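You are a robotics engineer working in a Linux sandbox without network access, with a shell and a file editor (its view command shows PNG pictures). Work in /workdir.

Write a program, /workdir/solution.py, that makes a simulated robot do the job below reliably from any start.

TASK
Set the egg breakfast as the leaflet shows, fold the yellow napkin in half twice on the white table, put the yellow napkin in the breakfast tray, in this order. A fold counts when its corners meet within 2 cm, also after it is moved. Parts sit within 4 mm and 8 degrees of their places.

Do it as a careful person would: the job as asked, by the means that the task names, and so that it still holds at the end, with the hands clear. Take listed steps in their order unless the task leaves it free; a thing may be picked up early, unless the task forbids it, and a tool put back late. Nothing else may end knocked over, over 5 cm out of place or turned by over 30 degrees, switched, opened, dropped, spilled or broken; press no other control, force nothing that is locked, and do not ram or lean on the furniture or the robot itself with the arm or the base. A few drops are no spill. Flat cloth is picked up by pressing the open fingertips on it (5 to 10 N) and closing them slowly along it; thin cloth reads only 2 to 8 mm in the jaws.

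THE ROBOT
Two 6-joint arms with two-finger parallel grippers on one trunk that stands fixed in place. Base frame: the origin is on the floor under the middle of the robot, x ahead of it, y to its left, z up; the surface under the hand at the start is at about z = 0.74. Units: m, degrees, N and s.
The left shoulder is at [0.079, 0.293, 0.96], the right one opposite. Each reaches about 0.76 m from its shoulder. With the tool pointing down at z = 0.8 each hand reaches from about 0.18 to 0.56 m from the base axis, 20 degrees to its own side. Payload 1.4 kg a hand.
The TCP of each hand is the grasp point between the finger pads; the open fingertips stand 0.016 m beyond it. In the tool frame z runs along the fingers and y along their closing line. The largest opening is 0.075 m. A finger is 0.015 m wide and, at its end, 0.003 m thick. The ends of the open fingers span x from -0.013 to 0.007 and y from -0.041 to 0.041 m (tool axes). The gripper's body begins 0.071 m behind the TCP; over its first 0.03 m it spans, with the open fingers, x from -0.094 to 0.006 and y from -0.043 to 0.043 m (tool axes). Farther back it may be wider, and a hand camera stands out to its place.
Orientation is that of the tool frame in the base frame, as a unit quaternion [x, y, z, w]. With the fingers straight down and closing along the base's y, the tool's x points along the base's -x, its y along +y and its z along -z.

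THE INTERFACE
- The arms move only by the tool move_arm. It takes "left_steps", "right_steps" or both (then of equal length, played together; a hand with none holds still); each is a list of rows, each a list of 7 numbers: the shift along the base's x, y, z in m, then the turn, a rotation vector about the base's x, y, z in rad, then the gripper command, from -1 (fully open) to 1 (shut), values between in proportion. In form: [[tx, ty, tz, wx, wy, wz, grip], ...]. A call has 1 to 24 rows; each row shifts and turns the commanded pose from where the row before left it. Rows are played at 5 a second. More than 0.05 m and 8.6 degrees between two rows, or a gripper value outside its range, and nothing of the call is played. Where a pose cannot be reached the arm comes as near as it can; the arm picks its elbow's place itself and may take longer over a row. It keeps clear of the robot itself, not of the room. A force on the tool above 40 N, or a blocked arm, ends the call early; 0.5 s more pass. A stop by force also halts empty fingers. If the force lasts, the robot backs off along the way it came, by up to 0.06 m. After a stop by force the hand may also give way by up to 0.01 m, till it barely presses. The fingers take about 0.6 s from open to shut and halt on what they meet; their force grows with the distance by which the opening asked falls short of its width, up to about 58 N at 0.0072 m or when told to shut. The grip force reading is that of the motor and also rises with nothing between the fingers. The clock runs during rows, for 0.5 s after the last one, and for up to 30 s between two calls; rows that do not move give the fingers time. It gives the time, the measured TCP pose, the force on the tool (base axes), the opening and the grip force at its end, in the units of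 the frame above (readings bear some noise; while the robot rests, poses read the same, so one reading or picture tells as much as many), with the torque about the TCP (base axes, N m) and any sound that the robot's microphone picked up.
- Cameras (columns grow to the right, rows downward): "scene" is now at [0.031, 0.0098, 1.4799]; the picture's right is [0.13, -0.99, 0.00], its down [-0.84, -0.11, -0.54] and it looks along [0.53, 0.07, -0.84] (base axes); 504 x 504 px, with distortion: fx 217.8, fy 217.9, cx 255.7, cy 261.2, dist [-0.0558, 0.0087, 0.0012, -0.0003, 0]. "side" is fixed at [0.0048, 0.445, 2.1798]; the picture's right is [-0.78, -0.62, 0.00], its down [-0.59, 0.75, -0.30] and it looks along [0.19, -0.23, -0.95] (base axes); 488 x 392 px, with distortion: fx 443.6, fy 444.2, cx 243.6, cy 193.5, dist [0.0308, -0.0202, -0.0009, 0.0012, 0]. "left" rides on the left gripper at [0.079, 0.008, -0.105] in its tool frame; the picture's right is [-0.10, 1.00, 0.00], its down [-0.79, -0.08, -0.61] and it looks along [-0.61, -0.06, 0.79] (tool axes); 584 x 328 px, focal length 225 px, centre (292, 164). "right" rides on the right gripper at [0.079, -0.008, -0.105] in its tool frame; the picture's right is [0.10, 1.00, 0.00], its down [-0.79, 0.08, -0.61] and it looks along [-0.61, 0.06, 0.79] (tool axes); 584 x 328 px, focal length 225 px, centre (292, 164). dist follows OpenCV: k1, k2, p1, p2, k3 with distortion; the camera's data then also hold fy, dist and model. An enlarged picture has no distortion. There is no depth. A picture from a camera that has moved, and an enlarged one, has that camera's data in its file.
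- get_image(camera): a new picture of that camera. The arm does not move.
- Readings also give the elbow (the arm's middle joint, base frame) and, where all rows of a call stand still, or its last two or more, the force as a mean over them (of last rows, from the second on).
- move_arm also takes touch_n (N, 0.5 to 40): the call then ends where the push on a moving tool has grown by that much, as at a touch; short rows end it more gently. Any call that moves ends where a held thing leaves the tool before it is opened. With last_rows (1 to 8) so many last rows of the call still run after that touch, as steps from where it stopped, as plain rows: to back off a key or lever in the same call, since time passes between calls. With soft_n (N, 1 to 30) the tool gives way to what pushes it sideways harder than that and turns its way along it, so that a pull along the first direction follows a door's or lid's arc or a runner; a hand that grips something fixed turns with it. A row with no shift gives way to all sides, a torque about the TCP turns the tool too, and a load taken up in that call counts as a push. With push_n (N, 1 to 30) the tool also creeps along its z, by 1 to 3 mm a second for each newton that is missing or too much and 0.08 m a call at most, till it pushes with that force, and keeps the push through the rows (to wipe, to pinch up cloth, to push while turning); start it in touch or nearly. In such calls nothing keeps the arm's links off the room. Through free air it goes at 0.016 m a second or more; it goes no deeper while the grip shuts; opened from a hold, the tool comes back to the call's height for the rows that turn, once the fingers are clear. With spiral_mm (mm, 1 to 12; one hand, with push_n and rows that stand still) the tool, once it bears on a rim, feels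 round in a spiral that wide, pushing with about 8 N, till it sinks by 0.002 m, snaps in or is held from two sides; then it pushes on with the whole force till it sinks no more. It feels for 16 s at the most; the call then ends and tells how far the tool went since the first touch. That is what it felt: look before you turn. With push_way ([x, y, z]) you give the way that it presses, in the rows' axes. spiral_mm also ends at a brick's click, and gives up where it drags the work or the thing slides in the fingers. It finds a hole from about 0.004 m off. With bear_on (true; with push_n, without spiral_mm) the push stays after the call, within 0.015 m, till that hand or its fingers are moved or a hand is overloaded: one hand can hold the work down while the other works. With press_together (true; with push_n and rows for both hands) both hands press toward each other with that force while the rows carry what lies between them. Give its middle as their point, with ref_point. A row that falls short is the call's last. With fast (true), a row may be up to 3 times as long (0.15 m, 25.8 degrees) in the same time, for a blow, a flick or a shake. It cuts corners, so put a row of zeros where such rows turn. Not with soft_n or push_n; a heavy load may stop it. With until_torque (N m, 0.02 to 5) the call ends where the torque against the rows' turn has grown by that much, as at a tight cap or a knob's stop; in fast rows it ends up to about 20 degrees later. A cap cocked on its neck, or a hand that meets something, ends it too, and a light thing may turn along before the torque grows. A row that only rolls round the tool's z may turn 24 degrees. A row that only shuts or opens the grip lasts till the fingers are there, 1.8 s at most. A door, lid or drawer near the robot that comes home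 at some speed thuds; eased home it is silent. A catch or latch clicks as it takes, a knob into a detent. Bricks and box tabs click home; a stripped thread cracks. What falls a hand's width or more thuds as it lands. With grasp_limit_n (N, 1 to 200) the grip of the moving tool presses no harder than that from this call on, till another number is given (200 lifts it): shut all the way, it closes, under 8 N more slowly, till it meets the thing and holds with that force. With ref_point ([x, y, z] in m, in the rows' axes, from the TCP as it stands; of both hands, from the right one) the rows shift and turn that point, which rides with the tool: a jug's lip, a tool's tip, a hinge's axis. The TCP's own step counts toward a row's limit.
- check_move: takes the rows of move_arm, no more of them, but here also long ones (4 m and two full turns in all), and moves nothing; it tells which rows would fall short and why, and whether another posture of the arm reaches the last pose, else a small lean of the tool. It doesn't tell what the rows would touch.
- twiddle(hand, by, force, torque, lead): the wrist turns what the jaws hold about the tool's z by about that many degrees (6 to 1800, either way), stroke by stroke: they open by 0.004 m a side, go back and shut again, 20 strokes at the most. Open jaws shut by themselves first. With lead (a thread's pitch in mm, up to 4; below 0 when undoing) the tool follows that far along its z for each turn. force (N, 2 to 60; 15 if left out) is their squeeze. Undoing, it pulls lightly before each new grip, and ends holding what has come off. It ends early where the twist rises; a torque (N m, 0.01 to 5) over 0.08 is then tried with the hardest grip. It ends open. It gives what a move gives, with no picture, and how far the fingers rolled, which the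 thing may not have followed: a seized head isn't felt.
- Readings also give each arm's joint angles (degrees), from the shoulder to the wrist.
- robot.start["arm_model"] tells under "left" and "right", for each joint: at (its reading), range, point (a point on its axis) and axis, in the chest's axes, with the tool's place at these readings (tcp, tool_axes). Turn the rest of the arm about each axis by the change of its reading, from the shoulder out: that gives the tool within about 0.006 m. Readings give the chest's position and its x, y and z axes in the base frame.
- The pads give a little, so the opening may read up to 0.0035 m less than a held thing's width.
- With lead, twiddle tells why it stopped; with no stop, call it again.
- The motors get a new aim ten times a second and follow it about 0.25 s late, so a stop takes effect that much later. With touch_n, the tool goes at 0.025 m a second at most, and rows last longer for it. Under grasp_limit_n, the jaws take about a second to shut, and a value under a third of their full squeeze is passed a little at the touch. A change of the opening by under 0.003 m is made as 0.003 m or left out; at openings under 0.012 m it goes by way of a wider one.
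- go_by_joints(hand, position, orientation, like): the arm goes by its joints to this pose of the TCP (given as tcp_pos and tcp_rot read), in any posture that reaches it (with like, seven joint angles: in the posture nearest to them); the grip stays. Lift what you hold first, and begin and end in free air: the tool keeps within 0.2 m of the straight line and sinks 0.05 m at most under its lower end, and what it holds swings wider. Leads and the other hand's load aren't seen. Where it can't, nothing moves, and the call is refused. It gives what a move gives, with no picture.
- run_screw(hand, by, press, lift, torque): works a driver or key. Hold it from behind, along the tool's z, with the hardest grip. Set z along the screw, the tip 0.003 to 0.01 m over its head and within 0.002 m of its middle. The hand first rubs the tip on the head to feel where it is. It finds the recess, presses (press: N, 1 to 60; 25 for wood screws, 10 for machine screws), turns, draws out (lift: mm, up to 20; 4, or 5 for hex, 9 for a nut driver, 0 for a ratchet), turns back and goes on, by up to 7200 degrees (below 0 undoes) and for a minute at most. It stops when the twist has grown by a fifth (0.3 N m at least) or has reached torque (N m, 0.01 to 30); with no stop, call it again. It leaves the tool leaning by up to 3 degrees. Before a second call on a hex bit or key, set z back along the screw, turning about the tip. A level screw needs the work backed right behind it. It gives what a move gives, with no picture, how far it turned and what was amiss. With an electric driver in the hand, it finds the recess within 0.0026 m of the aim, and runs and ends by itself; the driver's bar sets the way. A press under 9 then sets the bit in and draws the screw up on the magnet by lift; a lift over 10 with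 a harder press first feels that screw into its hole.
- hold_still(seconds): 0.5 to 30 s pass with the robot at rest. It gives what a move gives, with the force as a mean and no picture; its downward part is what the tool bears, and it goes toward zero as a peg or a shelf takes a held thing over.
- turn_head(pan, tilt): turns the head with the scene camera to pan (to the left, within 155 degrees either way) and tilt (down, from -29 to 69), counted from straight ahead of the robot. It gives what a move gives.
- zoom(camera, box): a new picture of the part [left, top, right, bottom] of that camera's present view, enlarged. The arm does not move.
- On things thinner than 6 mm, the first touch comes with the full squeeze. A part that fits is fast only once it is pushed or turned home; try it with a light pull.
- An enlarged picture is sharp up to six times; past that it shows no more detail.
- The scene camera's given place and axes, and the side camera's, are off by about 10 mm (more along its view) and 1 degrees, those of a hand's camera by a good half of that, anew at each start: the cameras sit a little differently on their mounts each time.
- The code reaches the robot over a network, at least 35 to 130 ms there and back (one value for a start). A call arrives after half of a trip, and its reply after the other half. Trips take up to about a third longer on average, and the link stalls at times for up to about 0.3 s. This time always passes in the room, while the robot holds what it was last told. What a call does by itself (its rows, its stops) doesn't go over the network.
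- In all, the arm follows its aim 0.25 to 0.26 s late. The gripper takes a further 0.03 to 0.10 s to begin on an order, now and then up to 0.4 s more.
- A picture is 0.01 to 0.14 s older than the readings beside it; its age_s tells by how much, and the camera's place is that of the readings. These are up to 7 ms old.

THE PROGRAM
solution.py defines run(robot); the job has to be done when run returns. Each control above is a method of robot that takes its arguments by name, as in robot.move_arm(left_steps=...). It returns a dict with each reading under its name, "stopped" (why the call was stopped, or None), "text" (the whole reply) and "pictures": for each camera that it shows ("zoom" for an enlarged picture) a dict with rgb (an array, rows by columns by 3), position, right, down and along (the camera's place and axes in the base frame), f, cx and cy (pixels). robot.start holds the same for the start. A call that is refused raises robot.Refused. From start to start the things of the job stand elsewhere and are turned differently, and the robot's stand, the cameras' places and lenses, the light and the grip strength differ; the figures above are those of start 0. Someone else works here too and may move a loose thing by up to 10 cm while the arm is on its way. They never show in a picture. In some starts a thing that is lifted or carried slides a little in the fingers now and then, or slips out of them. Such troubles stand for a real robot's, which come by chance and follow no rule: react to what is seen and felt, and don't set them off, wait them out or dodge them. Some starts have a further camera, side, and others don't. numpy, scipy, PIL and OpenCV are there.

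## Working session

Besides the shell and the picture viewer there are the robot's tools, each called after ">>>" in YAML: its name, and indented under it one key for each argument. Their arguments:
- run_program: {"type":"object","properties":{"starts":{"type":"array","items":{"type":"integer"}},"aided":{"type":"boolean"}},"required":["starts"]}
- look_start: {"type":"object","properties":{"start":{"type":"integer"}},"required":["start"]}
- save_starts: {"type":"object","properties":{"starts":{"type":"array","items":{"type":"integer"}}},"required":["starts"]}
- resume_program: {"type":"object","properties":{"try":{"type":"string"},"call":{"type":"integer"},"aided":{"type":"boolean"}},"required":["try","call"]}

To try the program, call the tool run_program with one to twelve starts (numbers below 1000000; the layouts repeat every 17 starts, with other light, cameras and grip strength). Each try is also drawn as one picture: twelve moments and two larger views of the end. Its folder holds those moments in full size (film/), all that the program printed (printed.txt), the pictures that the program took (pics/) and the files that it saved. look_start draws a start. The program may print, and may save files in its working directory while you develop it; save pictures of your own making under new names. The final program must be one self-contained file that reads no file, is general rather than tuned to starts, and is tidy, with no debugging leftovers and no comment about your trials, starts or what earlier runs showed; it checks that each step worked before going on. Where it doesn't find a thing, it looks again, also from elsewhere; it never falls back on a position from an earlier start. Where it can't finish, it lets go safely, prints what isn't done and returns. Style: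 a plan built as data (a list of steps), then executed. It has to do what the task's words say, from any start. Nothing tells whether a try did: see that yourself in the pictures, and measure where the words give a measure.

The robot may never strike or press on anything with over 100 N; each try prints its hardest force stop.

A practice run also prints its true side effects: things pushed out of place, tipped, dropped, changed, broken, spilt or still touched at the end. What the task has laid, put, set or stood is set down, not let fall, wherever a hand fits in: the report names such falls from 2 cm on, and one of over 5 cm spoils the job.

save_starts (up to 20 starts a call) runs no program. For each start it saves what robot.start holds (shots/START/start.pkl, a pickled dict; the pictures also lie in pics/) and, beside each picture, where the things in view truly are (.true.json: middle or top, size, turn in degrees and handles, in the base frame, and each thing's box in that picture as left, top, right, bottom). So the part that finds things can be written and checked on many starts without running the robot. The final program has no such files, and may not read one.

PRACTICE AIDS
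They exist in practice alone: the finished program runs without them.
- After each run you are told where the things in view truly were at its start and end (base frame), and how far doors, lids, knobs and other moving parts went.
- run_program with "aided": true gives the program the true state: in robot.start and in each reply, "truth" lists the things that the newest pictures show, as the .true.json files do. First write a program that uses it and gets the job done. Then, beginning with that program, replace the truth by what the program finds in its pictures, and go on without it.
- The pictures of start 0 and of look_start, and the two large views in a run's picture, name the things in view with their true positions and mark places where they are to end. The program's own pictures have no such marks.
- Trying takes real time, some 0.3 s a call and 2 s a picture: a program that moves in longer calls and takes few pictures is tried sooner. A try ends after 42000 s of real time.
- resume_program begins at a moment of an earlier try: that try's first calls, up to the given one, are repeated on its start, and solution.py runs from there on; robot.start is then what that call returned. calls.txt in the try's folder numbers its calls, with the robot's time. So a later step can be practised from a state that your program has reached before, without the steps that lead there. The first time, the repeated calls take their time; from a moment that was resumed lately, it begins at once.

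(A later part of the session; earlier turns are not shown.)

```bash
cd /workdir && cat src/p3*.py src/p4*.py
```

```text
# ---------------------------------------------------------------- the shapes of the things

def facing(edges, eye, up=Z):
    """Turns edges of a face round if the camera sees that face from behind."""
    return edges if (eye - edges[0, :3]) @ up > 0 else backwards(edges)


def rectangle(x0, x1, y0, y1, z, step):
    corners = np.array([[x0, y0, z], [x1, y0, z], [x1, y1, z], [x0, y1, z]])
    return [segment(a, b, max(2, int(norm(b - a) / step))) for a, b in zip(corners, np.roll(corners, -1, 0))]


def held_at(point, R, spot):
    """The tool pose with rotation R that has a spot of the tool frame at a point."""
    return pose(point - R @ spot, R)


class Tray:
    """The breakfast tray: y runs towards its row of rings, and z from its underside."""
    HALF, HEIGHT, FLOOR, WALL = np.array([120, 172]) * MM, 22 * MM, 6 * MM, 8 * MM
    RING_Y, RING_TOP, RING_WALL, ROUND = 133.8 * MM, 12 * MM, 4 * MM, 2 * MM
    RINGS = [(-84 * MM, 19.7 * MM), (-27 * MM, 16.7 * MM), (27 * MM, 16.7 * MM), (84 * MM, 19.7 * MM)]
    FITTINGS = np.array([[0, 50, 0, 112, 56, 14], [18, 68, 0, 26, 92, 19], [0, 110, 0, 108, 158, 12]]) * MM
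    BED = np.array([0, -57, 6]) * MM

    def distances(self, points):
        """How far points lie from the tray's walls and fittings, and over its floor."""
        folded = np.c_[np.abs(points[:, 0]), points[:, 1:]]
        out = (np.abs(points[:, :2]) - self.HALF).max(1)
        wall = np.hypot(np.maximum(np.abs(out + self.WALL / 2) - self.WALL / 2, 0), np.maximum(points[:, 2] - self.HEIGHT, 0))
        fittings = outside(folded[:, None], self.FITTINGS[:, :3], self.FITTINGS[:, 3:]).min(1)
        return np.minimum(wall, fittings), np.where(out < 0, points[:, 2] - self.FLOOR, 1)

    def edges(self, eye, f):
        (w, l), outline = self.HALF, []
        for side in rectangle(-w, w, -l, l, 0, 6 * MM):
            out = unit(np.cross(side[0, 3:], Z))
            beyond = (eye - side[0, :3]) @ out
            if beyond < 0:
                grazed = unit((eye[2] - self.HEIGHT) * out - beyond * Z)
                side[:, :3] += self.HEIGHT * Z + self.ROUND * (grazed - out - Z)
            outline.append(side[1:-1])
        tops = []
        for x, radius in self.RINGS:
            centre = np.array([x, self.RING_Y, self.RING_TOP])
            tops += [circle(centre, radius + self.RING_WALL, 40), backwards(circle(centre, radius, 36))]
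        tops = np.vstack(tops)
        rays = eye - tops[:, :3]
        at_rim = tops[:, :3] + rays * (self.HEIGHT - self.RING_TOP) / rays[:, 2:]
        in_sight = (np.abs(at_rim[:, :2]) < self.HALF - self.WALL - MM).all(1)
        resolved = f * self.RING_WALL * rays[:, 2] / (rays ** 2).sum(1) > 2.2
        return [(np.vstack(outline), wood_edge), (tops[in_sight & resolved], lit_edge)]


class Turned:
    """A body of revolution about z, given by the radii and heights (mm) of its profile from the foot up.

    It is gripped at the height `waist`.  `colour` tells which tints belong to its side between the
    heights `skin`, and `lines` are circles that show on it.
    """
    PAD = np.array([0, 0, 8]) * MM

    def __init__(self, profile, waist, detector, colour, skin, lines=()):
        self.r, self.h = np.array(profile, float).T * MM
        self.radius, self.height, self.width = self.r.max(), self.h[-1], 2 * self.r.max()
        self.middle, self.waist = self.height / 2 * Z, waist * MM * Z
        self.detector, self.colour, self.skin, self.lines = detector, colour, np.linspace(*skin, 4) * MM, lines
        lengths = np.r_[0, np.cumsum(np.hypot(np.diff(self.r), np.diff(self.h)))]
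        s = np.linspace(0, lengths[-1], 1 + int(lengths[-1] / (1.5 * MM)))
        r, h = np.interp(s, lengths, self.r), np.interp(s, lengths, self.h)
        self.side = np.c_[r[1:] + r[:-1], h[1:] + h[:-1]] / 2, unit(np.c_[np.diff(h), -np.diff(r)])
        self.surface = np.vstack([circle(h * Z, r, 16)[:, :3] for r, h in zip(np.r_[r[::3], r[-1]], np.r_[h[::3], h[-1]])])

    def core(self, eye):
        """Some points of the side that faces the eye."""
        return np.array([np.interp(h, self.h, self.r) * level(heading(eye) + a) + h * Z
                         for h in self.skin for a in (-0.6, 0, 0.6)])

    def stances(self):
        """The ways it may rest over the origin: upright, or lying with its top to any side."""
        lying = [rot(turn * Z) @ rot(np.pi / 2 * Y) for turn in np.arange(12) * np.pi / 6]
        return [pose()] + [pose(self.radius * Z - R @ self.middle, R) for R in lying]

    def holds(self):
        """Poses of the tool that grips it, in its own frame, each with a cost."""
        tilts = np.array([0, 10, 20, 28, 35, 41, 46, 51, 56, 61, 75, 90, 105]) * DEG
        return [(held_at(self.waist, pointing(0, tilt), self.PAD), min(abs(tilt - 0.5) / 0.3, 2) ** 2) for tilt in tilts]

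    def turns(self, T, placing):
        """The poses that are as good as T, each with a cost."""
        axis = T[:3, 2]
        R = rot(heading(axis) * Z) @ rot(np.arccos(np.clip(axis[2], -1, 1)) * Y)
        spins = np.arange(0, 360, 12 if axis[2] > 0.8 else 180) * DEG
        return [(pose(T[:3, 3], R @ rot(spin * Z)), 0) for spin in spins]

    def miss(self, T, goal):
        """The shift and the turn about the foot that take it from T to a pose as good as the goal."""
        return goal[:3, 3] - T[:3, 3], between(T[:3, 2], goal[:3, 2])

    def distance(self, points):
        """Roughly how far the points lie outside the body."""
        z = points[..., 2]
        out = np.hypot(points[..., 0], points[..., 1]) - np.interp(z, self.h, self.r)
        over = np.maximum(-z, z - self.height)
        return np.where((out > 0) & (over > 0), np.hypot(out, over), np.maximum(out, over))

    def clear(self, edges, eye, steps):
        rays = unit(edges[:, :3] - eye)
        return self.distance(edges[:, None, :3] + steps[:, None] * rays[:, None]).min(1) > -0.12 * MM

    def outline(self, eye):
        (r, h), (nr, nh) = self.side[0].T, self.side[1].T
        cosine = (r - nh * (eye[2] - h) / np.maximum(nr, 1e-3)) / max(np.hypot(eye[0], eye[1]), 1e-6)
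        r, h, nr, nh, cosine = (v[np.abs(cosine) < 1] for v in (r, h, nr, nh, cosine))
        found = [facing(circle(h * Z, r, 60), eye) for r, h in zip(self.r, self.h) if r > 0.45 * self.radius]
        for sign in (-1, 1):
            angle = heading(eye) + sign * np.arccos(cosine)
            out = np.c_[np.cos(angle), np.sin(angle), 0 * angle]
            points = out * r[:, None] + h[:, None] * Z
            found.append(np.c_[points, 1.5 * MM * unit(np.cross(eye - points, out * nr[:, None] + nh[:, None] * Z))])
        found = np.vstack(found)
        steps = np.array([0.7, 1.5, 3, 6, 10, 15, 21, 28, 36]) * MM
        return found[self.clear(found, eye, np.r_[-steps, steps])]

    def edges(self, eye, f):
        sets = [(self.outline(eye), self.detector)]
        for r, h in self.lines:
            line = circle(h * MM * Z, r * MM, 48)
            sets.append((line[self.clear(line, eye, -np.array([1, 3, 8, 20]) * MM)], any_edge))
        return sets


class Egg(Turned):
    PAD = np.array([1, 0, 10]) * MM

    def __init__(self, detector, colour):
        a = np.linspace(-np.pi / 2, np.pi / 2, 61)
        r = np.cos(a) * (1 - 0.15 * np.sin(a))
        super().__init__(np.c_[21 * r / r.max(), 28.5 * (1 + np.sin(a))], 24.5, detector, colour, (26, 52))

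    def outline(self, eye):
        """Points spread evenly round the outline, found as the hull of the surface seen from the eye."""
        view = unit(eye - self.middle)
        across = unit(np.cross(view, Z + 1e-3 * X))
        angles = np.arange(64) * np.pi / 32
        ways = np.cos(angles)[:, None] * across + np.sin(angles)[:, None] * np.cross(view, across)
        normals = unit(ways + view * self.radius / norm(eye - self.middle))
        level = np.hypot(normals[:, 0], normals[:, 1])
        k = (level[:, None] * self.r + normals[:, 2:] * self.h).argmax(1)
        points = np.c_[unit(normals[:, :2]) * self.r[k, None], self.h[k]]
        return np.c_[points, 2.3 * MM * unit(np.cross(eye - points, normals))]


class Spoon:
    """The egg spoon: x runs from its middle towards the bowl, and z from the handle's underside."""
    END, NECK, HALF, ROUND = -56.5 * MM, 24 * MM, np.array([0, 4.5, 3]) * MM, 1.5 * MM
    BOWL, BOWL_HALF = np.array([41, 0, 6.6]) * MM, np.array([15.5, 11.5, 1]) * MM
    width, radius, middle, waist = 9 * MM, 12 * MM, 3 * MM * Z, 3 * MM * Z

    def __init__(self, colour):
        self.colour = colour
        self.rim = circle(np.zeros(3), 1, 40) * np.tile(self.BOWL_HALF, 2) + np.r_[self.BOWL, 0, 0, 0]
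        self.surface = np.vstack([self.rim[::4, :3]] + [box(x, x + 20 * MM, -4.5 * MM, 4.5 * MM, 0, 6 * MM)
                                                        for x in (self.END, -10 * MM)])

    def core(self, eye):
        return np.array([[x, 0, 5] for x in (-48, -32, -16, 0, 16, 34, 46)]) * MM

    def stances(self):
        return [pose(rotation=rot(turn * Z)) for turn in np.arange(72) * 5 * DEG]

    def holds(self):
        return [(held_at(self.waist, pointing(yaw, tilt * DEG), np.array([1, 0, depth]) * MM), (tilt / 25) ** 2 + cost)
                for yaw in (0, np.pi) for tilt in (-24, -12, 0, 12, 24) for depth, cost in ((11.5, 0), (14, 6))]

    def turns(self, T, placing):
        """It may be set down rolled about its handle, as it then settles flat."""
        rolls = np.array([0, -12, 12, -22, 22, -31, 31, -38, 38] if placing else [0])
        return [(T @ nudge(np.r_[0, 0, 0, roll * DEG * X], self.waist), (roll / 15) ** 2) for roll in rolls]

    def miss(self, T, goal):
        return apply(goal, self.waist) - apply(T, self.waist), between(T[:3, 0], goal[:3, 0])

    def distance(self, points):
        return np.minimum(outside(points, [self.END, -self.HALF[1], 0], [self.NECK, self.HALF[1], 2 * self.HALF[2]]),
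                          outside(points, self.BOWL * X - self.BOWL_HALF, self.BOWL + self.BOWL_HALF))

    def edges(self, eye, f):
        found = [self.rim[(self.rim[:, 0] > self.NECK + 5 * MM)]]
        for way in (X, -X):
            out = unit(np.cross(way, eye - self.middle))
            at = self.middle + np.sign(out) * (self.HALF - self.ROUND) * [0, 1, 1] + self.ROUND * out
            ends = [at + (self.END + 2 * MM) * X, at + (self.NECK - 2 * MM) * X]
            found.append(segment(*ends[::int(way[0])], 32))
        top = self.END * X + (self.middle + np.sign(eye[0] - self.END) * (self.HALF - 0.5 * MM) * Z)
        found.append(segment(top + 3 * MM * Y, top - 3 * MM * Y, 4))
        return [(np.vstack(found), golden_edge)]


class Backdrop:
    """The leaning wall behind which the leaflet stands."""

    def distance(self, points):
        return 0.2 * points[..., 2] - points[..., 0]


class Sunk:
    """A shape of which only the part above a height can be seen."""

    def __init__(self, shape, depth):
        self.shape, self.depth = shape, depth
        self.middle, self.core, self.colour = shape.middle, shape.core, shape.colour

    def edges(self, eye, f):
        return [(edges[edges[:, 2] > self.depth], detector) for edges, detector in self.shape.edges(eye, f)]


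TRAY = Tray()
CUP = Turned([(19, 0), (19, 5), (7.5, 10), (7.5, 15), (22.7, 31), (23.5, 40.5), (22.3, 42)], 36, blue_edge, is_blue,
             (14, 38), [(19.7, 42)])
SHAKER = [(15.5, 0), (16, 0.7), (16, 49), (12, 55), (6, 56)]
SALT, PEPPER = (Turned(SHAKER, 36, any_edge, colour, (10, 36), [(16, 44)]) for colour in (is_pale, is_dark))
BROWN_EGG, WHITE_EGG = Egg(any_edge, is_brown), Egg(any_edge, is_pale)
SPOON = Spoon(is_golden)


class Fingers:
    """The outline of the fingers as the hand's own camera sees it, in the tool frame."""
    BACK = np.array([[6, 2.66, 15.5], [5.4, 7.58, -9.8], [5.6, 22.03, -45]]) * MM
    HULL = np.array([[7, 0, 16], [7, 3, 16], [-5, 0, 16], [-13, 0, 8], [-42, 0, -20], [7, 7.6, -10]]) * MM
    ROOT = np.array([[7, 0, -10], [7, 7.6, -10], [-32, 0, -10], [7, 23, -45], [7, 25, -70], [7, -40, -70],
                     [-94, 0, -60], [-94, 23, -70], [-42, 0, -20]]) * MM

    def __init__(self, gap):
        self.gap = gap

    def both(self, points):
        return [(points + self.gap / 2 * Y) * [1, side, 1] for side in (-1, 1)]

    def edges(self, eye, f):
        found = []
        for side, (tip, knee, root) in zip((-1, 1), self.both(self.BACK)):
            end = np.array([6 * MM, side * (self.gap / 2 + 1.5 * MM), 16 * MM])
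            edges = np.vstack([segment(root, knee, 18)[3:-1], segment(knee, tip, 10)[1:-1],
                               segment(end + side * 0.5 * MM * Y, end - side * 0.5 * MM * Y, 3)])
            found.append(edges if side > 0 else backwards(edges))
        return [(np.vstack(found), dark_edge)]


# ---------------------------------------------------------------- the robot

OPEN = 75 * MM
TIP = 16 * MM * Z


class Arm:
    """One arm's kinematics and readings, and the aim that its soft joints need to reach a pose."""
    UPPER, FORE, WRIST, HAND = 0.264, np.array([0.245, 0, 0.06]), 0.074, np.array([0.044, 0, 0.1664])
    FLANGE = np.array([[0, 0, 1.0], [0, 1, 0], [-1, 0, 0]])
    LOW, HIGH = np.radians([[-140, -85, 24, -86, -86, -115], [140, 114, 165, 86, 86, 115]])
    FRICTION = np.radians([0.3, 0.85, 0.6, 0.5, 0.35, 0.4])
    STIFFNESS = np.array([80, 80, 80, 10, 10, 10])
    SHELL = MM * np.array([[-44, 0, -125, 38], [86, -8, -114, 17], [60, -8, -110, 8], [35, -8, -105, 8]] +
                          [[x, y, -91, 20] for x in (-12, -44, -76) for y in (-36, 0, 36)])
    FINGER = MM * np.array([[5, 1.5, 14, 2], [-3, 1.5, 14, 2], [4, 3, 3, 3.5], [-12, 3, 4, 3.5], [2, 4, -10, 5],
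                            [-12, 4, -10, 5], [-26, 4, -10, 5], [-1, 8, -26, 8], [-22, 8, -26, 8], [-42, 7, -27, 7],
                            [-5, 12, -48, 12], [-32, 12, -48, 12], [-62, 11, -49, 11], [-80, 11, -62, 11]])
    BACKLASH = np.radians([0.18, 0, 0, 0.05, 0.07, 0.1])

    def __init__(self, side, start):
        self.side, self.sign = side, 1 if side == 'left' else -1
        self.base = np.array(start['chest position']) + [0.06, 0.3 * self.sign, 0]
        self.errors = np.zeros(15)
        self.read(start)
        self.aim, self.goal, self.way, self.opening = self.forward(self.q), self.q, np.zeros(6), OPEN
        self.push, self.load = np.zeros(3), None
        self.lag = np.c_[np.zeros(6), self.FRICTION]
        self.doubt = np.array([np.diag([f, f / 4]) ** 2 for f in self.FRICTION])
        self.mount = inv(self.aim) @ Picture.placed(start['pictures'][side])

    def read(self, reply):
        turn = Rotation.from_quat(reply[self.side + '_tcp_rot']).as_matrix()
        self.q = self.inverse(pose(reply[self.side + '_tcp_pos'], turn))
        self.gap = reply[self.side + '_finger_gap']
        self.force = np.array(reply[self.side + '_wrist_force'])

    def links(self, q):
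        """The places of the elbow, of the wrist's two joints and of its motor, and the tool's pose."""
        plane = rot(q[0] * Z)
        elbow = self.base + plane @ (0.02 * X + self.UPPER * rot(q[1] * Y) @ Z)
        knuckle = elbow + plane @ rot((q[1] + q[2] - np.pi / 2) * Y) @ self.FORE
        hand = plane @ rot((q[1] + q[2] + q[3] - np.pi / 2) * Y)
        wrist = knuckle + self.WRIST * hand[:, 0]
        R = hand @ rot(q[4] * Z) @ rot(q[5] * X) @ self.FLANGE
        return elbow, knuckle, wrist, wrist + 0.065 * hand[:, 2], pose(wrist + R @ self.HAND, R)

    def forward(self, q):
        return self.links(q)[-1]

    def spheres(self, T, opening):
        """Centres and radii of spheres that make up the arm with its tool at T, the fingers last."""
        elbow, knuckle, wrist, motor, _ = self.links(self.inverse(T))
        shares = np.linspace(0, 1, 7)[:, None]
        crook = elbow + 0.3 * rot(0.5 * unit(np.cross(knuckle - elbow, elbow - self.base))) @ (knuckle - elbow)
        links = np.vstack([self.base + shares * (elbow - self.base), crook + shares * (knuckle - crook), wrist, motor])
        radii = np.array([60, 45, 40, 40, 40, 48, 55, 52, 46, 40, 40, 40, 42, 44, 42, 44]) * MM
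        hand = np.vstack([self.SHELL * [1, -self.sign, 1, 1]] +
                         [(self.FINGER + [0, opening / 2, 0, 0]) * [1, side, 1, 1] for side in (-1, 1)])
        return np.vstack([links, apply(T, hand[:, :3])]), np.r_[radii, hand[:, 3]]

    def guard(self, T):
        """How far the arm stays from the room that the robot keeps free round its deck, mast and shoulder."""
        centres, radii = self.spheres(T, OPEN)
        radii[[13, 17]] += 10 * MM
        radii[-2 * len(self.FINGER):] += 12 * MM
        centres, radii = centres[9:], radii[9:]
        deck = outside(centres, [-1, -0.427, 0.788], [0.16, 0.427, 0.848])
        mast = np.hypot(centres[:, 0] + 0.038, centres[:, 1]) - 0.02
        shoulder = np.linalg.norm(np.maximum(centres - self.base, [-1, -1, 0]), axis=1) - 0.056
        return float((np.min([deck, mast, shoulder], axis=0) - radii).min())

    def inverse(self, T):
        """The joint angles for a pose; beyond the arm's reach the elbow is under its limit."""
        wrist = apply(T, -self.HAND) - self.base
        swing = heading(wrist)
        M = rot(-swing * Z) @ T[:3, :3] @ self.FLANGE.T
        pitch = np.arctan2(-M[2, 0], M[0, 0])
        out = np.hypot(wrist[0], wrist[1]) - 0.02 - self.WRIST * np.cos(pitch)
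        up = wrist[2] + self.WRIST * np.sin(pitch)
        fore = norm(self.FORE)
        cosine = (out ** 2 + up ** 2 - self.UPPER ** 2 - fore ** 2) / (2 * self.UPPER * fore)
        bend = np.arccos(max(cosine, -1)) if cosine < 1 else -np.sqrt(2 * cosine - 2)
        shoulder = np.arctan2(out, up) - np.arctan2(fore * np.sin(bend), self.UPPER + fore * np.cos(bend))
        elbow = bend + np.arctan2(self.FORE[2], self.FORE[0])
        return np.array([swing, shoulder, elbow, wrap(pitch + np.pi / 2 - shoulder - elbow),
                         np.arcsin(np.clip(M[1, 0], -1, 1)), np.arctan2(-M[1, 2], M[1, 1])])

    def slip(self, q, errors):
        """How far the links stand from the motors' angles: by a fixed offset and by their weight."""
        upper, fore, hand = np.sin(q[1]), np.sin(q[1] + q[2] - 0.24), np.sin(q[1] + q[2] + q[3])
        return errors[:6] + np.r_[0, errors[6:9] * [upper + 0.6 * fore, fore + 0.4 * hand, hand], 0, 0]

    def true(self, q, errors):
        """Where the tool truly is at these motor angles, given the errors of the joints and the base."""
        return nudge(errors[9:], self.base) @ self.forward(q + self.slip(q, errors) - self.way * self.BACKLASH)

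    @property
    def pose(self):
        return self.true(self.q, self.errors)

    @property
    def target(self):
        """The true pose that the tool was last sent to."""
        return self.true(self.goal, self.errors)

    def joints(self, T):
        """The motor angles that bring the tool truly to a pose."""
        q = self.inverse(inv(nudge(self.errors[9:], self.base)) @ T)
        return q - self.slip(q - self.errors[:6], self.errors) + self.way * self.BACKLASH

    def margin(self, T):
        """How far the joints stay from their limits at a pose; below zero it is out of reach."""
        q = self.joints(T)
        return float(np.minimum(q - self.LOW, self.HIGH - q).min())

    def line(self, T, speed=0.12, start=None):
        """Poses, one for each row, that ease along the straight line to T."""
        start = self.target if start is None else start
        step = motion(T @ inv(start), start[:3, 3])
        return [blend(start, T, s) for s in eased(max(norm(step[:3]), 0.25 * norm(step[3:])), speed)]

    def sweep(self, T, speed=0.18, rise=0.0, start=None):
        """Poses that ease to T by an even turn of all joints, with the shoulder raised on the way."""
        start = self.target if start is None else start
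        a, b = self.inverse(start), self.inverse(T)
        length = max(norm(T[:3, 3] - start[:3, 3]), np.abs((b - a) * [0.45, 0.4, 0.35, 0.25, 0.25, 0.25]).max())
        return [self.forward(a + s * (b - a) - rise * (1 - (2 * s - 1) ** 4) * np.eye(6)[1])
                for s in eased(length + 0.6 * rise, speed)]

    def aim_at(self, T):
        """The pose to command: each joint is aimed past its goal by as much as it trails."""
        step = self.joints(T) - self.goal
        self.way = np.where(np.abs(step) > 0.04 * DEG, np.sign(step), self.way)
        self.goal = np.where(np.abs(step) > 0.04 * DEG, self.joints(T), self.goal)
        return self.forward(self.goal + self.lag[:, 0] + self.way * self.lag[:, 1] + self.give(self.goal))

    def give(self, q):
        """How far the joints give way when the fingertips exert the push."""
        if not self.push.any():
            return np.zeros(6)
        tips = np.array([apply(self.forward(q + step), TIP) for step in 1e-5 * np.eye(7, 6)])
        return (tips[:6] - tips[6]) / 1e-5 @ self.push / self.STIFFNESS

    def learn(self, before):
        """Updates the joints' lags after a free move from the angles `before`."""
        trailing = self.inverse(self.aim) - self.q
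        travel = norm(self.q - before)
        for j, way in enumerate(self.way):
            self.doubt[j] += np.diag([0.3, 0.15]) ** 2 * self.FRICTION[j] ** 2 * (0.05 + min(travel, 1))
            h = np.array([1, way])
            noise = 0.06 * DEG if way else self.FRICTION[j]
            gain = self.doubt[j] @ h / (h @ self.doubt[j] @ h + noise ** 2)
            self.lag[j] += gain * (trailing[j] - h @ self.lag[j])
            self.doubt[j] -= np.outer(gain, h @ self.doubt[j])
        self.lag[:, 1] = np.clip(self.lag[:, 1], 0.3 * self.FRICTION, 2.5 * self.FRICTION)

    def lose_track(self):
        """Guesses the command after the robot has changed it by itself."""
        self.goal = self.q
        self.aim = self.forward(self.q + self.way * self.lag[:, 1])
        self.lag[:, 0] = 0
        self.doubt[:, 0, 0] += (2 * self.FRICTION) ** 2


def eased(length, speed):
    """The shares of a way that are done after each row, with a soft start and end."""
    n = max(1, int(np.ceil(5 * length / speed + min(2.0, length / (3 * MM)) - 1)))
    rates = np.minimum(np.minimum(np.arange(n) + 1, n - np.arange(n)), 2.5)
    return np.cumsum(rates) / rates.sum()


def grip_command(opening):
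    return float(np.clip(1 - 2 * opening / OPEN, -1, 1))


class Body:
    """Both arms and the cameras."""

    def __init__(self, robot):
        self.robot = robot
        self.left, self.right = self.arms = [Arm(side, robot.start) for side in ('left', 'right')]
        self.lenses = dict(robot.start['pictures'])

    def call(self, control, **arguments):
        reply = getattr(self.robot, control)(**arguments)
        for arm in self.arms:
            arm.read(reply)
        return reply

    def play(self, aims, openings=None, **options):
        """Commands the aims, a list of poses for each arm, row by row.  Returns the last reply."""
        rows = {arm: [] for arm in aims}
        for k in range(max(map(len, aims.values()))):
            steps = {}
            for arm, path in aims.items():
                aim = path[min(k, len(path) - 1)]
                steps[arm], arm.aim = motion(aim @ inv(arm.aim), arm.aim[:3, 3]), aim
                if openings and arm in openings:
                    arm.opening = openings[arm][min(k, len(openings[arm]) - 1)]
            parts = 1 + int(max(max(norm(s[:3]) / 0.049, norm(s[3:]) / (8.4 * DEG)) for s in steps.values()))
            for arm, step in steps.items():
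                rows[arm] += [[*(step / parts).tolist(), grip_command(arm.opening)]] * parts
        count = len(next(iter(rows.values())))
        size = int(np.ceil(count / np.ceil(count / 24)))
        for k in range(0, count, size):
            reply = self.call('move_arm', **{arm.side + '_steps': r[k:k + size] for arm, r in rows.items()}, **options)
            short = "robot's body" in reply['text']
            if reply['stopped'] or short:
                break
        if reply['stopped'] or short:
            for arm in aims:
                arm.lose_track()
        if short:
            raise Trouble('an arm came too near the robot itself')
        return reply

    def move(self, paths, openings=None, rest=0, free=True, **options):
        """Takes the tools along true poses.  Only a move through free air teaches the joints' lags."""
        before = {arm: arm.q for arm in paths}
        for arm, path in paths.items():
            if arm.margin(path[-1]) < -1.5 * DEG:
                raise Trouble(f'the {arm.side} arm cannot reach there')
        aims = {arm: [arm.aim_at(T) for T in path + path[-1:] * rest] for arm, path in paths.items()}
        reply = self.play(aims, openings, **options)
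        if reply['stopped'] and free:
            raise Trouble('a move was stopped: ' + str(reply['stopped']))
        for arm in paths:
            if free:
                arm.learn(before[arm])
        return reply

    def settle(self, targets, within=0.6 * MM, tries=4):
        """Corrects the tools until they rest at their targets."""
        for _ in range(tries):
            off = {arm: T for arm, T in targets.items() if norm(arm.pose[:3, 3] - T[:3, 3]) > within}
            if not off:
                break
            for arm in off:
                arm.goal = arm.q
            self.move({arm: [T] for arm, T in off.items()}, rest=1)

    def adjust(self, arm, T, speed=0.05, **options):
        """Takes a tool from where it has come to rest to a pose nearby."""
        arm.goal = arm.q
        return self.move({arm: arm.line(T, speed)}, rest=1, **options)

    def grip(self, arm, opening, rows=1, **options):
        """Changes the opening evenly over so many rows."""
        openings = np.linspace(min(arm.opening, OPEN), opening, rows + 1)[1:]
        return self.play({arm: [arm.aim] * rows}, {arm: openings}, **options)

    def picture(self, camera, box=None):
        """The camera's whole picture, or an enlarged part of it."""
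        if box is None:
            return Picture(self.robot.get_image(camera=camera)['pictures'][camera])
        return Picture(self.robot.zoom(camera=camera, box=[int(round(v)) for v in box])['pictures']['zoom'])

    def turn_head(self, pan, tilt):
        self.call('turn_head', pan=pan, tilt=tilt)
        self.lenses['scene'] = self.robot.get_image(camera='scene')['pictures']['scene']
```

```bash
cd /workdir && cat src/p5*.py src/p6*.py src/p7*.py
```

```text
# ---------------------------------------------------------------- calibration

class Belief:
    """A Kalman filter over the tray's pose and the errors of the cameras' mounts and of the arms."""
    SCENE, TRAY = slice(0, 6), slice(6, 9)
    JOINTS, MOUNT = {'left': slice(9, 24), 'right': slice(30, 45)}, {'left': slice(24, 30), 'right': slice(45, 51)}

    def __init__(self, body):
        self.body = body
        joints, sag = np.radians([0.8, 1, 1, 2, 2, 2]), np.radians([0.4, 0.6, 0.3])
        base, mount = np.r_[[4 * MM] * 3, [0.3 * DEG] * 3], np.r_[3 * MM, 3 * MM, 6 * MM, [0.35 * DEG] * 3]
        scene = np.r_[7 * MM, 7 * MM, 15 * MM, [0.8 * DEG] * 3]
        self.P = np.diag(np.r_[scene, np.zeros(3), np.tile(np.r_[joints, sag, base, mount], 2)] ** 2)
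        self.x = np.zeros(len(self.P))

    @property
    def tray(self):
        return self.tray_at(self.x)

    def tray_at(self, x):
        east, north, turn = x[self.TRAY]
        return pose([east, north, TABLE], rot(turn * Z))

    def put_tray(self, T, shift=8 * MM, turn=3 * DEG):
        """Forgets where the tray was, and takes T as the new guess."""
        self.x[self.TRAY] = T[0, 3], T[1, 3], heading(T[:, 0])
        self.P[self.TRAY], self.P[:, self.TRAY] = 0, 0
        self.P[self.TRAY, self.TRAY] = np.diag([shift, shift, turn]) ** 2

    def loosen_tray(self):
        """Allows for the tray having been nudged."""
        self.P[self.TRAY, self.TRAY] += np.diag([1 * MM, 1 * MM, 0.3 * DEG]) ** 2

    def mount(self, arm, x):
        return arm.mount @ nudge(x[self.MOUNT[arm.side]], np.zeros(3))

    def camera(self, arm, x):
        """The true pose of an arm's camera or, with no arm, of the scene camera."""
        if arm is None:
            return Picture.placed(self.body.lenses['scene']) @ nudge(x[self.SCENE], np.zeros(3))
        return arm.true(arm.q, x[self.JOINTS[arm.side]]) @ self.mount(arm, x)

    def look(self, arm=None, around=None):
        """A picture with its true pose: the whole view, or one enlarged to hold the points `around`."""
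        name = arm.side if arm else 'scene'
        lens, camera = self.body.lenses[name], self.camera(arm, self.x)
        picture = self.body.picture(name, None if around is None else frame(lens, apply(inv(camera), around)))
        if arm:
            arm.q = arm.inverse(picture.pose @ inv(arm.mount))
        picture.pose = self.camera(arm, self.x)
        if arm:
            fingers = Fingers(arm.gap)
            for part in fingers.both(fingers.HULL) + fingers.both(fingers.ROOT):
                picture.block(apply(arm.pose, part), 4 * picture.f / lens['f'])
        return picture

    def observe(self, pictures, shape, relative, slack, within, pivot=None, least=0.3):
        """Fits a shape whose pose in the camera's frame is relative(x), and learns from a good fit."""
        camera = pictures[0].pose
        T = camera @ relative(self.x)
        pivot = T[:3, 3] if pivot is None else pivot
        steps = 1e-5 * np.eye(len(self.x))
        H = np.array([motion(camera @ relative(self.x + step) @ inv(T), pivot) for step in steps]).T / 1e-5
        S = H @ self.P @ H.T + slack
        fit = Fit(shape, pictures, T, S, within, pivot)
        if fit.support < least or fit.count < 20 or fit.strain > 60:
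            return None
        gain = self.P @ H.T @ np.linalg.inv(S)
        self.x += gain @ fit.x
        self.P -= gain @ (S - fit.covariance) @ gain.T
        for arm in self.body.arms:
            arm.errors = self.x[self.JOINTS[arm.side]].copy()
        return fit

    def see_tray(self, arm, pictures, within):
        """Learns from pictures of the tray, and corrects their poses by it."""
        slack = spread(1.2 * MM, 0.25 * DEG) if arm else spread(0.6 * MM, 0.15 * DEG)
        fit = self.observe(pictures, TRAY, lambda x: inv(self.camera(arm, x)) @ self.tray_at(x), slack, within)
        if fit:
            for picture in pictures:
                picture.pose = self.tray @ inv(fit.pose) @ picture.pose
        return fit

    def see_fingers(self, arm, picture):
        """Learns from the fingers' outline how the hand's camera is mounted."""
        blocked, picture.blocked = picture.blocked, np.zeros_like(picture.blocked)
        fit = self.observe([picture], Fingers(arm.gap), lambda x: inv(self.mount(arm, x)),
                           spread(0.3 * MM, 0.1 * DEG), 8 * MM)
        picture.pose, picture.blocked = self.camera(arm, self.x), blocked
        return fit


def frame(lens, points):
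    """The box of a camera's picture, in its own proportions, that holds points of the camera's frame."""
    size = np.array(lens['rgb'].shape[1::-1], float)
    pixels = points[:, :2] / np.maximum(points[:, 2:], 0.02) * lens['f'] + [lens['cx'], lens['cy']]
    low, high = np.clip(pixels.min(0), 0, size), np.clip(pixels.max(0), 0, size)
    half = size * max(((high - low) / size).max(), 1 / 6) / 2
    middle = np.clip((low + high) / 2, half, size - half)
    return np.r_[middle - half, middle + half]

# ---------------------------------------------------------------- finding things anywhere in a picture

def tray_guess(picture):
    """The pose, but for a half turn, of the patch of wood that is most like the tray."""
    cell = 4 * MM
    xs, ys = np.arange(0.1, 0.9, cell), np.arange(-0.7, 0.7, cell)
    pixels = picture.project(lattice(xs[:, None] * X + (TABLE + 0.01) * Z, ys[:, None] * Y)).reshape(len(xs), -1, 2)
    wood = (is_wood(sample(picture.channels, pixels) - picture.white()) & picture.shows(pixels)).astype(np.float32)
    steps = np.arange(-60, 61)[:, None] * cell
    offsets, found = lattice(steps * X, steps * Y), []
    for turn in np.arange(0, np.pi, 4 * DEG):
        out = (np.abs(offsets @ rot(turn * Z))[:, :2] - TRAY.HALF).max(1).reshape(len(steps), -1)
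        stencil = (out < 0) / (out < 0).sum() - (np.abs(out - 0.012) < 0.012) / (np.abs(out - 0.012) < 0.012).sum()
        _, score, _, (j, i) = cv2.minMaxLoc(cv2.filter2D(wood, -1, stencil, borderType=cv2.BORDER_CONSTANT))
        found.append((score, xs[i], ys[j], turn))
    score, x, y, turn = max(found)
    return pose([x, y, TABLE], rot(turn * Z)) if score > 0.4 else None


def colour_share(picture, white, shape, T, shifts=np.zeros((1, 3))):
    """How much of a shape's side has its colour, for each of some shifts."""
    pixels = picture.project(apply(T, shape.core(apply(inv(T), picture.eye))) + shifts[:, None])
    shown = picture.shows(pixels)
    return (shape.colour(sample(picture.channels, pixels) - white) & shown).sum(1) / np.maximum(shown.sum(1), 5)


def resting_doubt(shape, T, shift=3 * MM):
    """How far from a stance a thing may rest."""
    return spread(shift, (np.array([1.5, 1.5, 4]) if T[2, 2] > 0.7 else 10) * DEG)


def scan(picture, white, shape, nearest):
    """Scored fits of a shape at its likeliest places on the table, from x = nearest on."""
    grain, tile = 3 * MM, 0.12
    steps = np.arange(-tile / 2, tile / 2, grain)[:, None]
    shifts = lattice(steps * X, steps * Y)
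    busy = cv2.blur(np.minimum(any_edge(np.hypot(*picture.slopes(1))), 4), (21, 21))
    peaks = []
    for centre in lattice(np.arange(nearest + tile / 2, 0.8, tile)[:, None] * X, np.arange(-0.84, 0.5, tile)[:, None] * Y):
        centre = centre + (TABLE + 3 * MM) * Z
        pixels = picture.project(centre + shape.middle + shifts)[None]
        likely = picture.shows(pixels) & shape.colour(sample(picture.channels, pixels) - white)
        near = shifts[(likely & (sample(busy, pixels) > 0.08))[0]]
        for stance in shape.stances() if len(near) else ():
            T = shifted(stance, centre)
            share = colour_share(picture, white, shape, T, near)
            left = near[share > 0.6]
            if len(left):
                score = match(picture, shape, T, left, grain) * share[share > 0.6]
                for _ in range(2):
                    best = left[score.argmax()]
                    peaks.append((score.max() * (1 if T[2, 2] > 0.7 else 0.9), shifted(T, best)))
                    score[np.linalg.norm(left - best, axis=1) < 0.025] = 0
    found = []
    for score, T in sorted(peaks, key=lambda peak: -peak[0]):
        if len(found) < 4 and all(norm(apply(T, shape.middle) - apply(U, shape.middle)) > 0.025 for _, U in found):
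            found.append((score, T))
    return [appraise(picture, white, shape, T, resting_doubt(shape, T)) for _, T in found]


def appraise(picture, white, shape, T, doubt):
    """Fits a shape near T, and scores the result by its outline and its colour."""
    fit = Fit(shape, [picture], T, doubt, 4 * MM, apply(T, shape.middle))
    outline = match(picture, shape, fit.pose, np.zeros((1, 3)), 1.5 * MM)[0]
    fit.score = float(outline * colour_share(picture, white, shape, fit.pose)[0])
    return fit

# ---------------------------------------------------------------- the work cell

SAFE = TABLE + 0.14


class Thing:
    """A shape at a pose."""

    def __init__(self, shape, T):
        self.shape, self.pose = shape, T

    @property
    def middle(self):
        return apply(self.pose, self.shape.middle)

    @property
    def surface(self):
        return apply(self.pose, self.shape.surface)

    def distance(self, points):
        return self.shape.distance(apply(inv(self.pose), points))


class Cell:
    """The robot together with what it knows of itself and of the tray."""

    def __init__(self, robot):
        self.body = Body(robot)
        self.belief = Belief(self.body)
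        self.backdrop, self.white = Thing(Backdrop(), None), None
        self.things = [self.backdrop]
        self.near, self.left = 0.0, 1.0

    def clearance(self, arm, T, opening, without=(), touching=False):
        """How far an arm with its tool at T stays from the table, the tray and the things.

        What the hand holds counts too.  With `touching`, the fingers may touch the table and the tray's floor.
        """
        centres, radii = arm.spheres(T, opening)
        if arm.load:
            points = apply(T, arm.load.surface[::2])
            centres, radii = np.vstack([points, centres]), np.r_[np.zeros(len(points)), radii]
        wall, floor = TRAY.distances(apply(inv(self.belief.tray), centres))
        floor = np.minimum(floor, outside(centres, [self.near, -2, 0], [2, self.left, TABLE]))
        if touching:
            floor[-2 * len(arm.FINGER):] = 1
        gaps = [wall, floor] + [thing.distance(centres) for thing in self.things
                                if thing.pose is not None and thing not in without]
        return float((np.min(gaps, axis=0) - radii).min())

    def apart(self, poses, opening=OPEN):
        """How far the arms stay from each other; one with no pose given stays where it is."""
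        (a, ra), (b, rb) = (arm.spheres(poses[arm] if arm in poses else arm.target, opening) for arm in self.body.arms)
        return float((np.linalg.norm(a[:, None] - b, axis=2) - ra[:, None] - rb).min())

    def travel(self, targets, openings=None, speed=0.18):
        """Swings tools to their targets, as high as it takes to pass all else."""
        paths = {}
        for arm, T in targets.items():
            if arm.margin(T) < 0:
                raise Trouble(f'the {arm.side} arm cannot reach there')

            def room(P):
                return min(self.clearance(arm, P, OPEN), arm.guard(P), self.apart({arm: P}))

            wanted = min(30 * MM, room(arm.target) - MM, room(T) - MM)
            options = [arm.sweep(T, speed, rise * DEG) for rise in (0, 6, 13, 22, 35)]
            paths[arm] = max(options, key=lambda path: min(wanted, *map(room, path)))
        return self.body.move(paths, openings and {arm: [opening] for arm, opening in openings.items()}, rest=1)

    def park(self, *arms):
        """Swings arms to the sides, out of the scene camera's view of the table."""
        rests = {arm: np.radians([72 * arm.sign, 14, 82, 80, 0, 0]) for arm in arms}
        away = {arm: arm.forward(q) for arm, q in rests.items() if np.abs(arm.q - q).max() > 10 * DEG}
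        if away:
            self.travel(away, speed=0.22)

    def find_tray(self):
        """Finds the tray anywhere on the table, with the head turned if need be."""
        belief = self.belief
        for pan in (None, 0, -25, 25):
            if pan is not None:
                self.body.turn_head(pan, 57)
            whole = belief.look(None, box(0.22, 0.72, -0.6, 0.45))
            self.white, guess = whole.white(), tray_guess(whole)
            if guess is None:
                continue
            picture = self.tray_picture(guess)
            guess = Fit(TRAY, [picture], guess, spread(10 * MM, np.array([0.5, 0.5, 4]) * DEG), 12 * MM).pose
            both = [Fit(TRAY, [picture], guess @ pose(rotation=rot(turn * Z)), spread(2 * MM, DEG), 3 * MM)
                    for turn in (0, np.pi)]
            belief.put_tray(max(both, key=lambda fit: fit.support).pose, 20 * MM)
            if belief.see_tray(None, [picture], 8 * MM):
                self.backdrop.pose = pose(belief.tray[:3, 3] + (TRAY.HALF[1] + 5 * MM) * X)
                return
        raise Trouble('the breakfast tray is not to be seen')

    def tray_picture(self, T):
        return self.belief.look(None, apply(T, box(-0.145, 0.145, -0.2, 0.2, 0, 0.02)))

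    def tray_view(self, arm, turn, tilt, lean, distance):
        """A reachable pose, clear of the table, from which the hand's camera has the tray in view."""
        centre = self.belief.tray[:3, 3]
        outward = unit((centre - arm.base) * [1, 1, 0])
        R = pointing(heading(outward) + turn * DEG, tilt * DEG, lean * DEG)
        position = centre - R @ (arm.mount[:3, 3] + distance * unit([-0.35, 0, 1]))
        position[2] = max(position[2], SAFE)
        for back in np.arange(0, 0.4, 0.02):
            T = pose(position - back * outward, R)
            if arm.margin(T) > 4 * DEG:
                return T
        return None

    def calibrate(self, arm, views):
        body, belief, good = self.body, self.belief, 0
        for view in views:
            T = self.tray_view(arm, *view)
            if T is None:
                continue
            self.travel({arm: T})
            picture = belief.look(arm)
            belief.see_fingers(arm, picture)
            fit = belief.see_tray(arm, [picture], 40 * MM if good == 0 else 15 * MM)
            good += fit is not None
        return good
```

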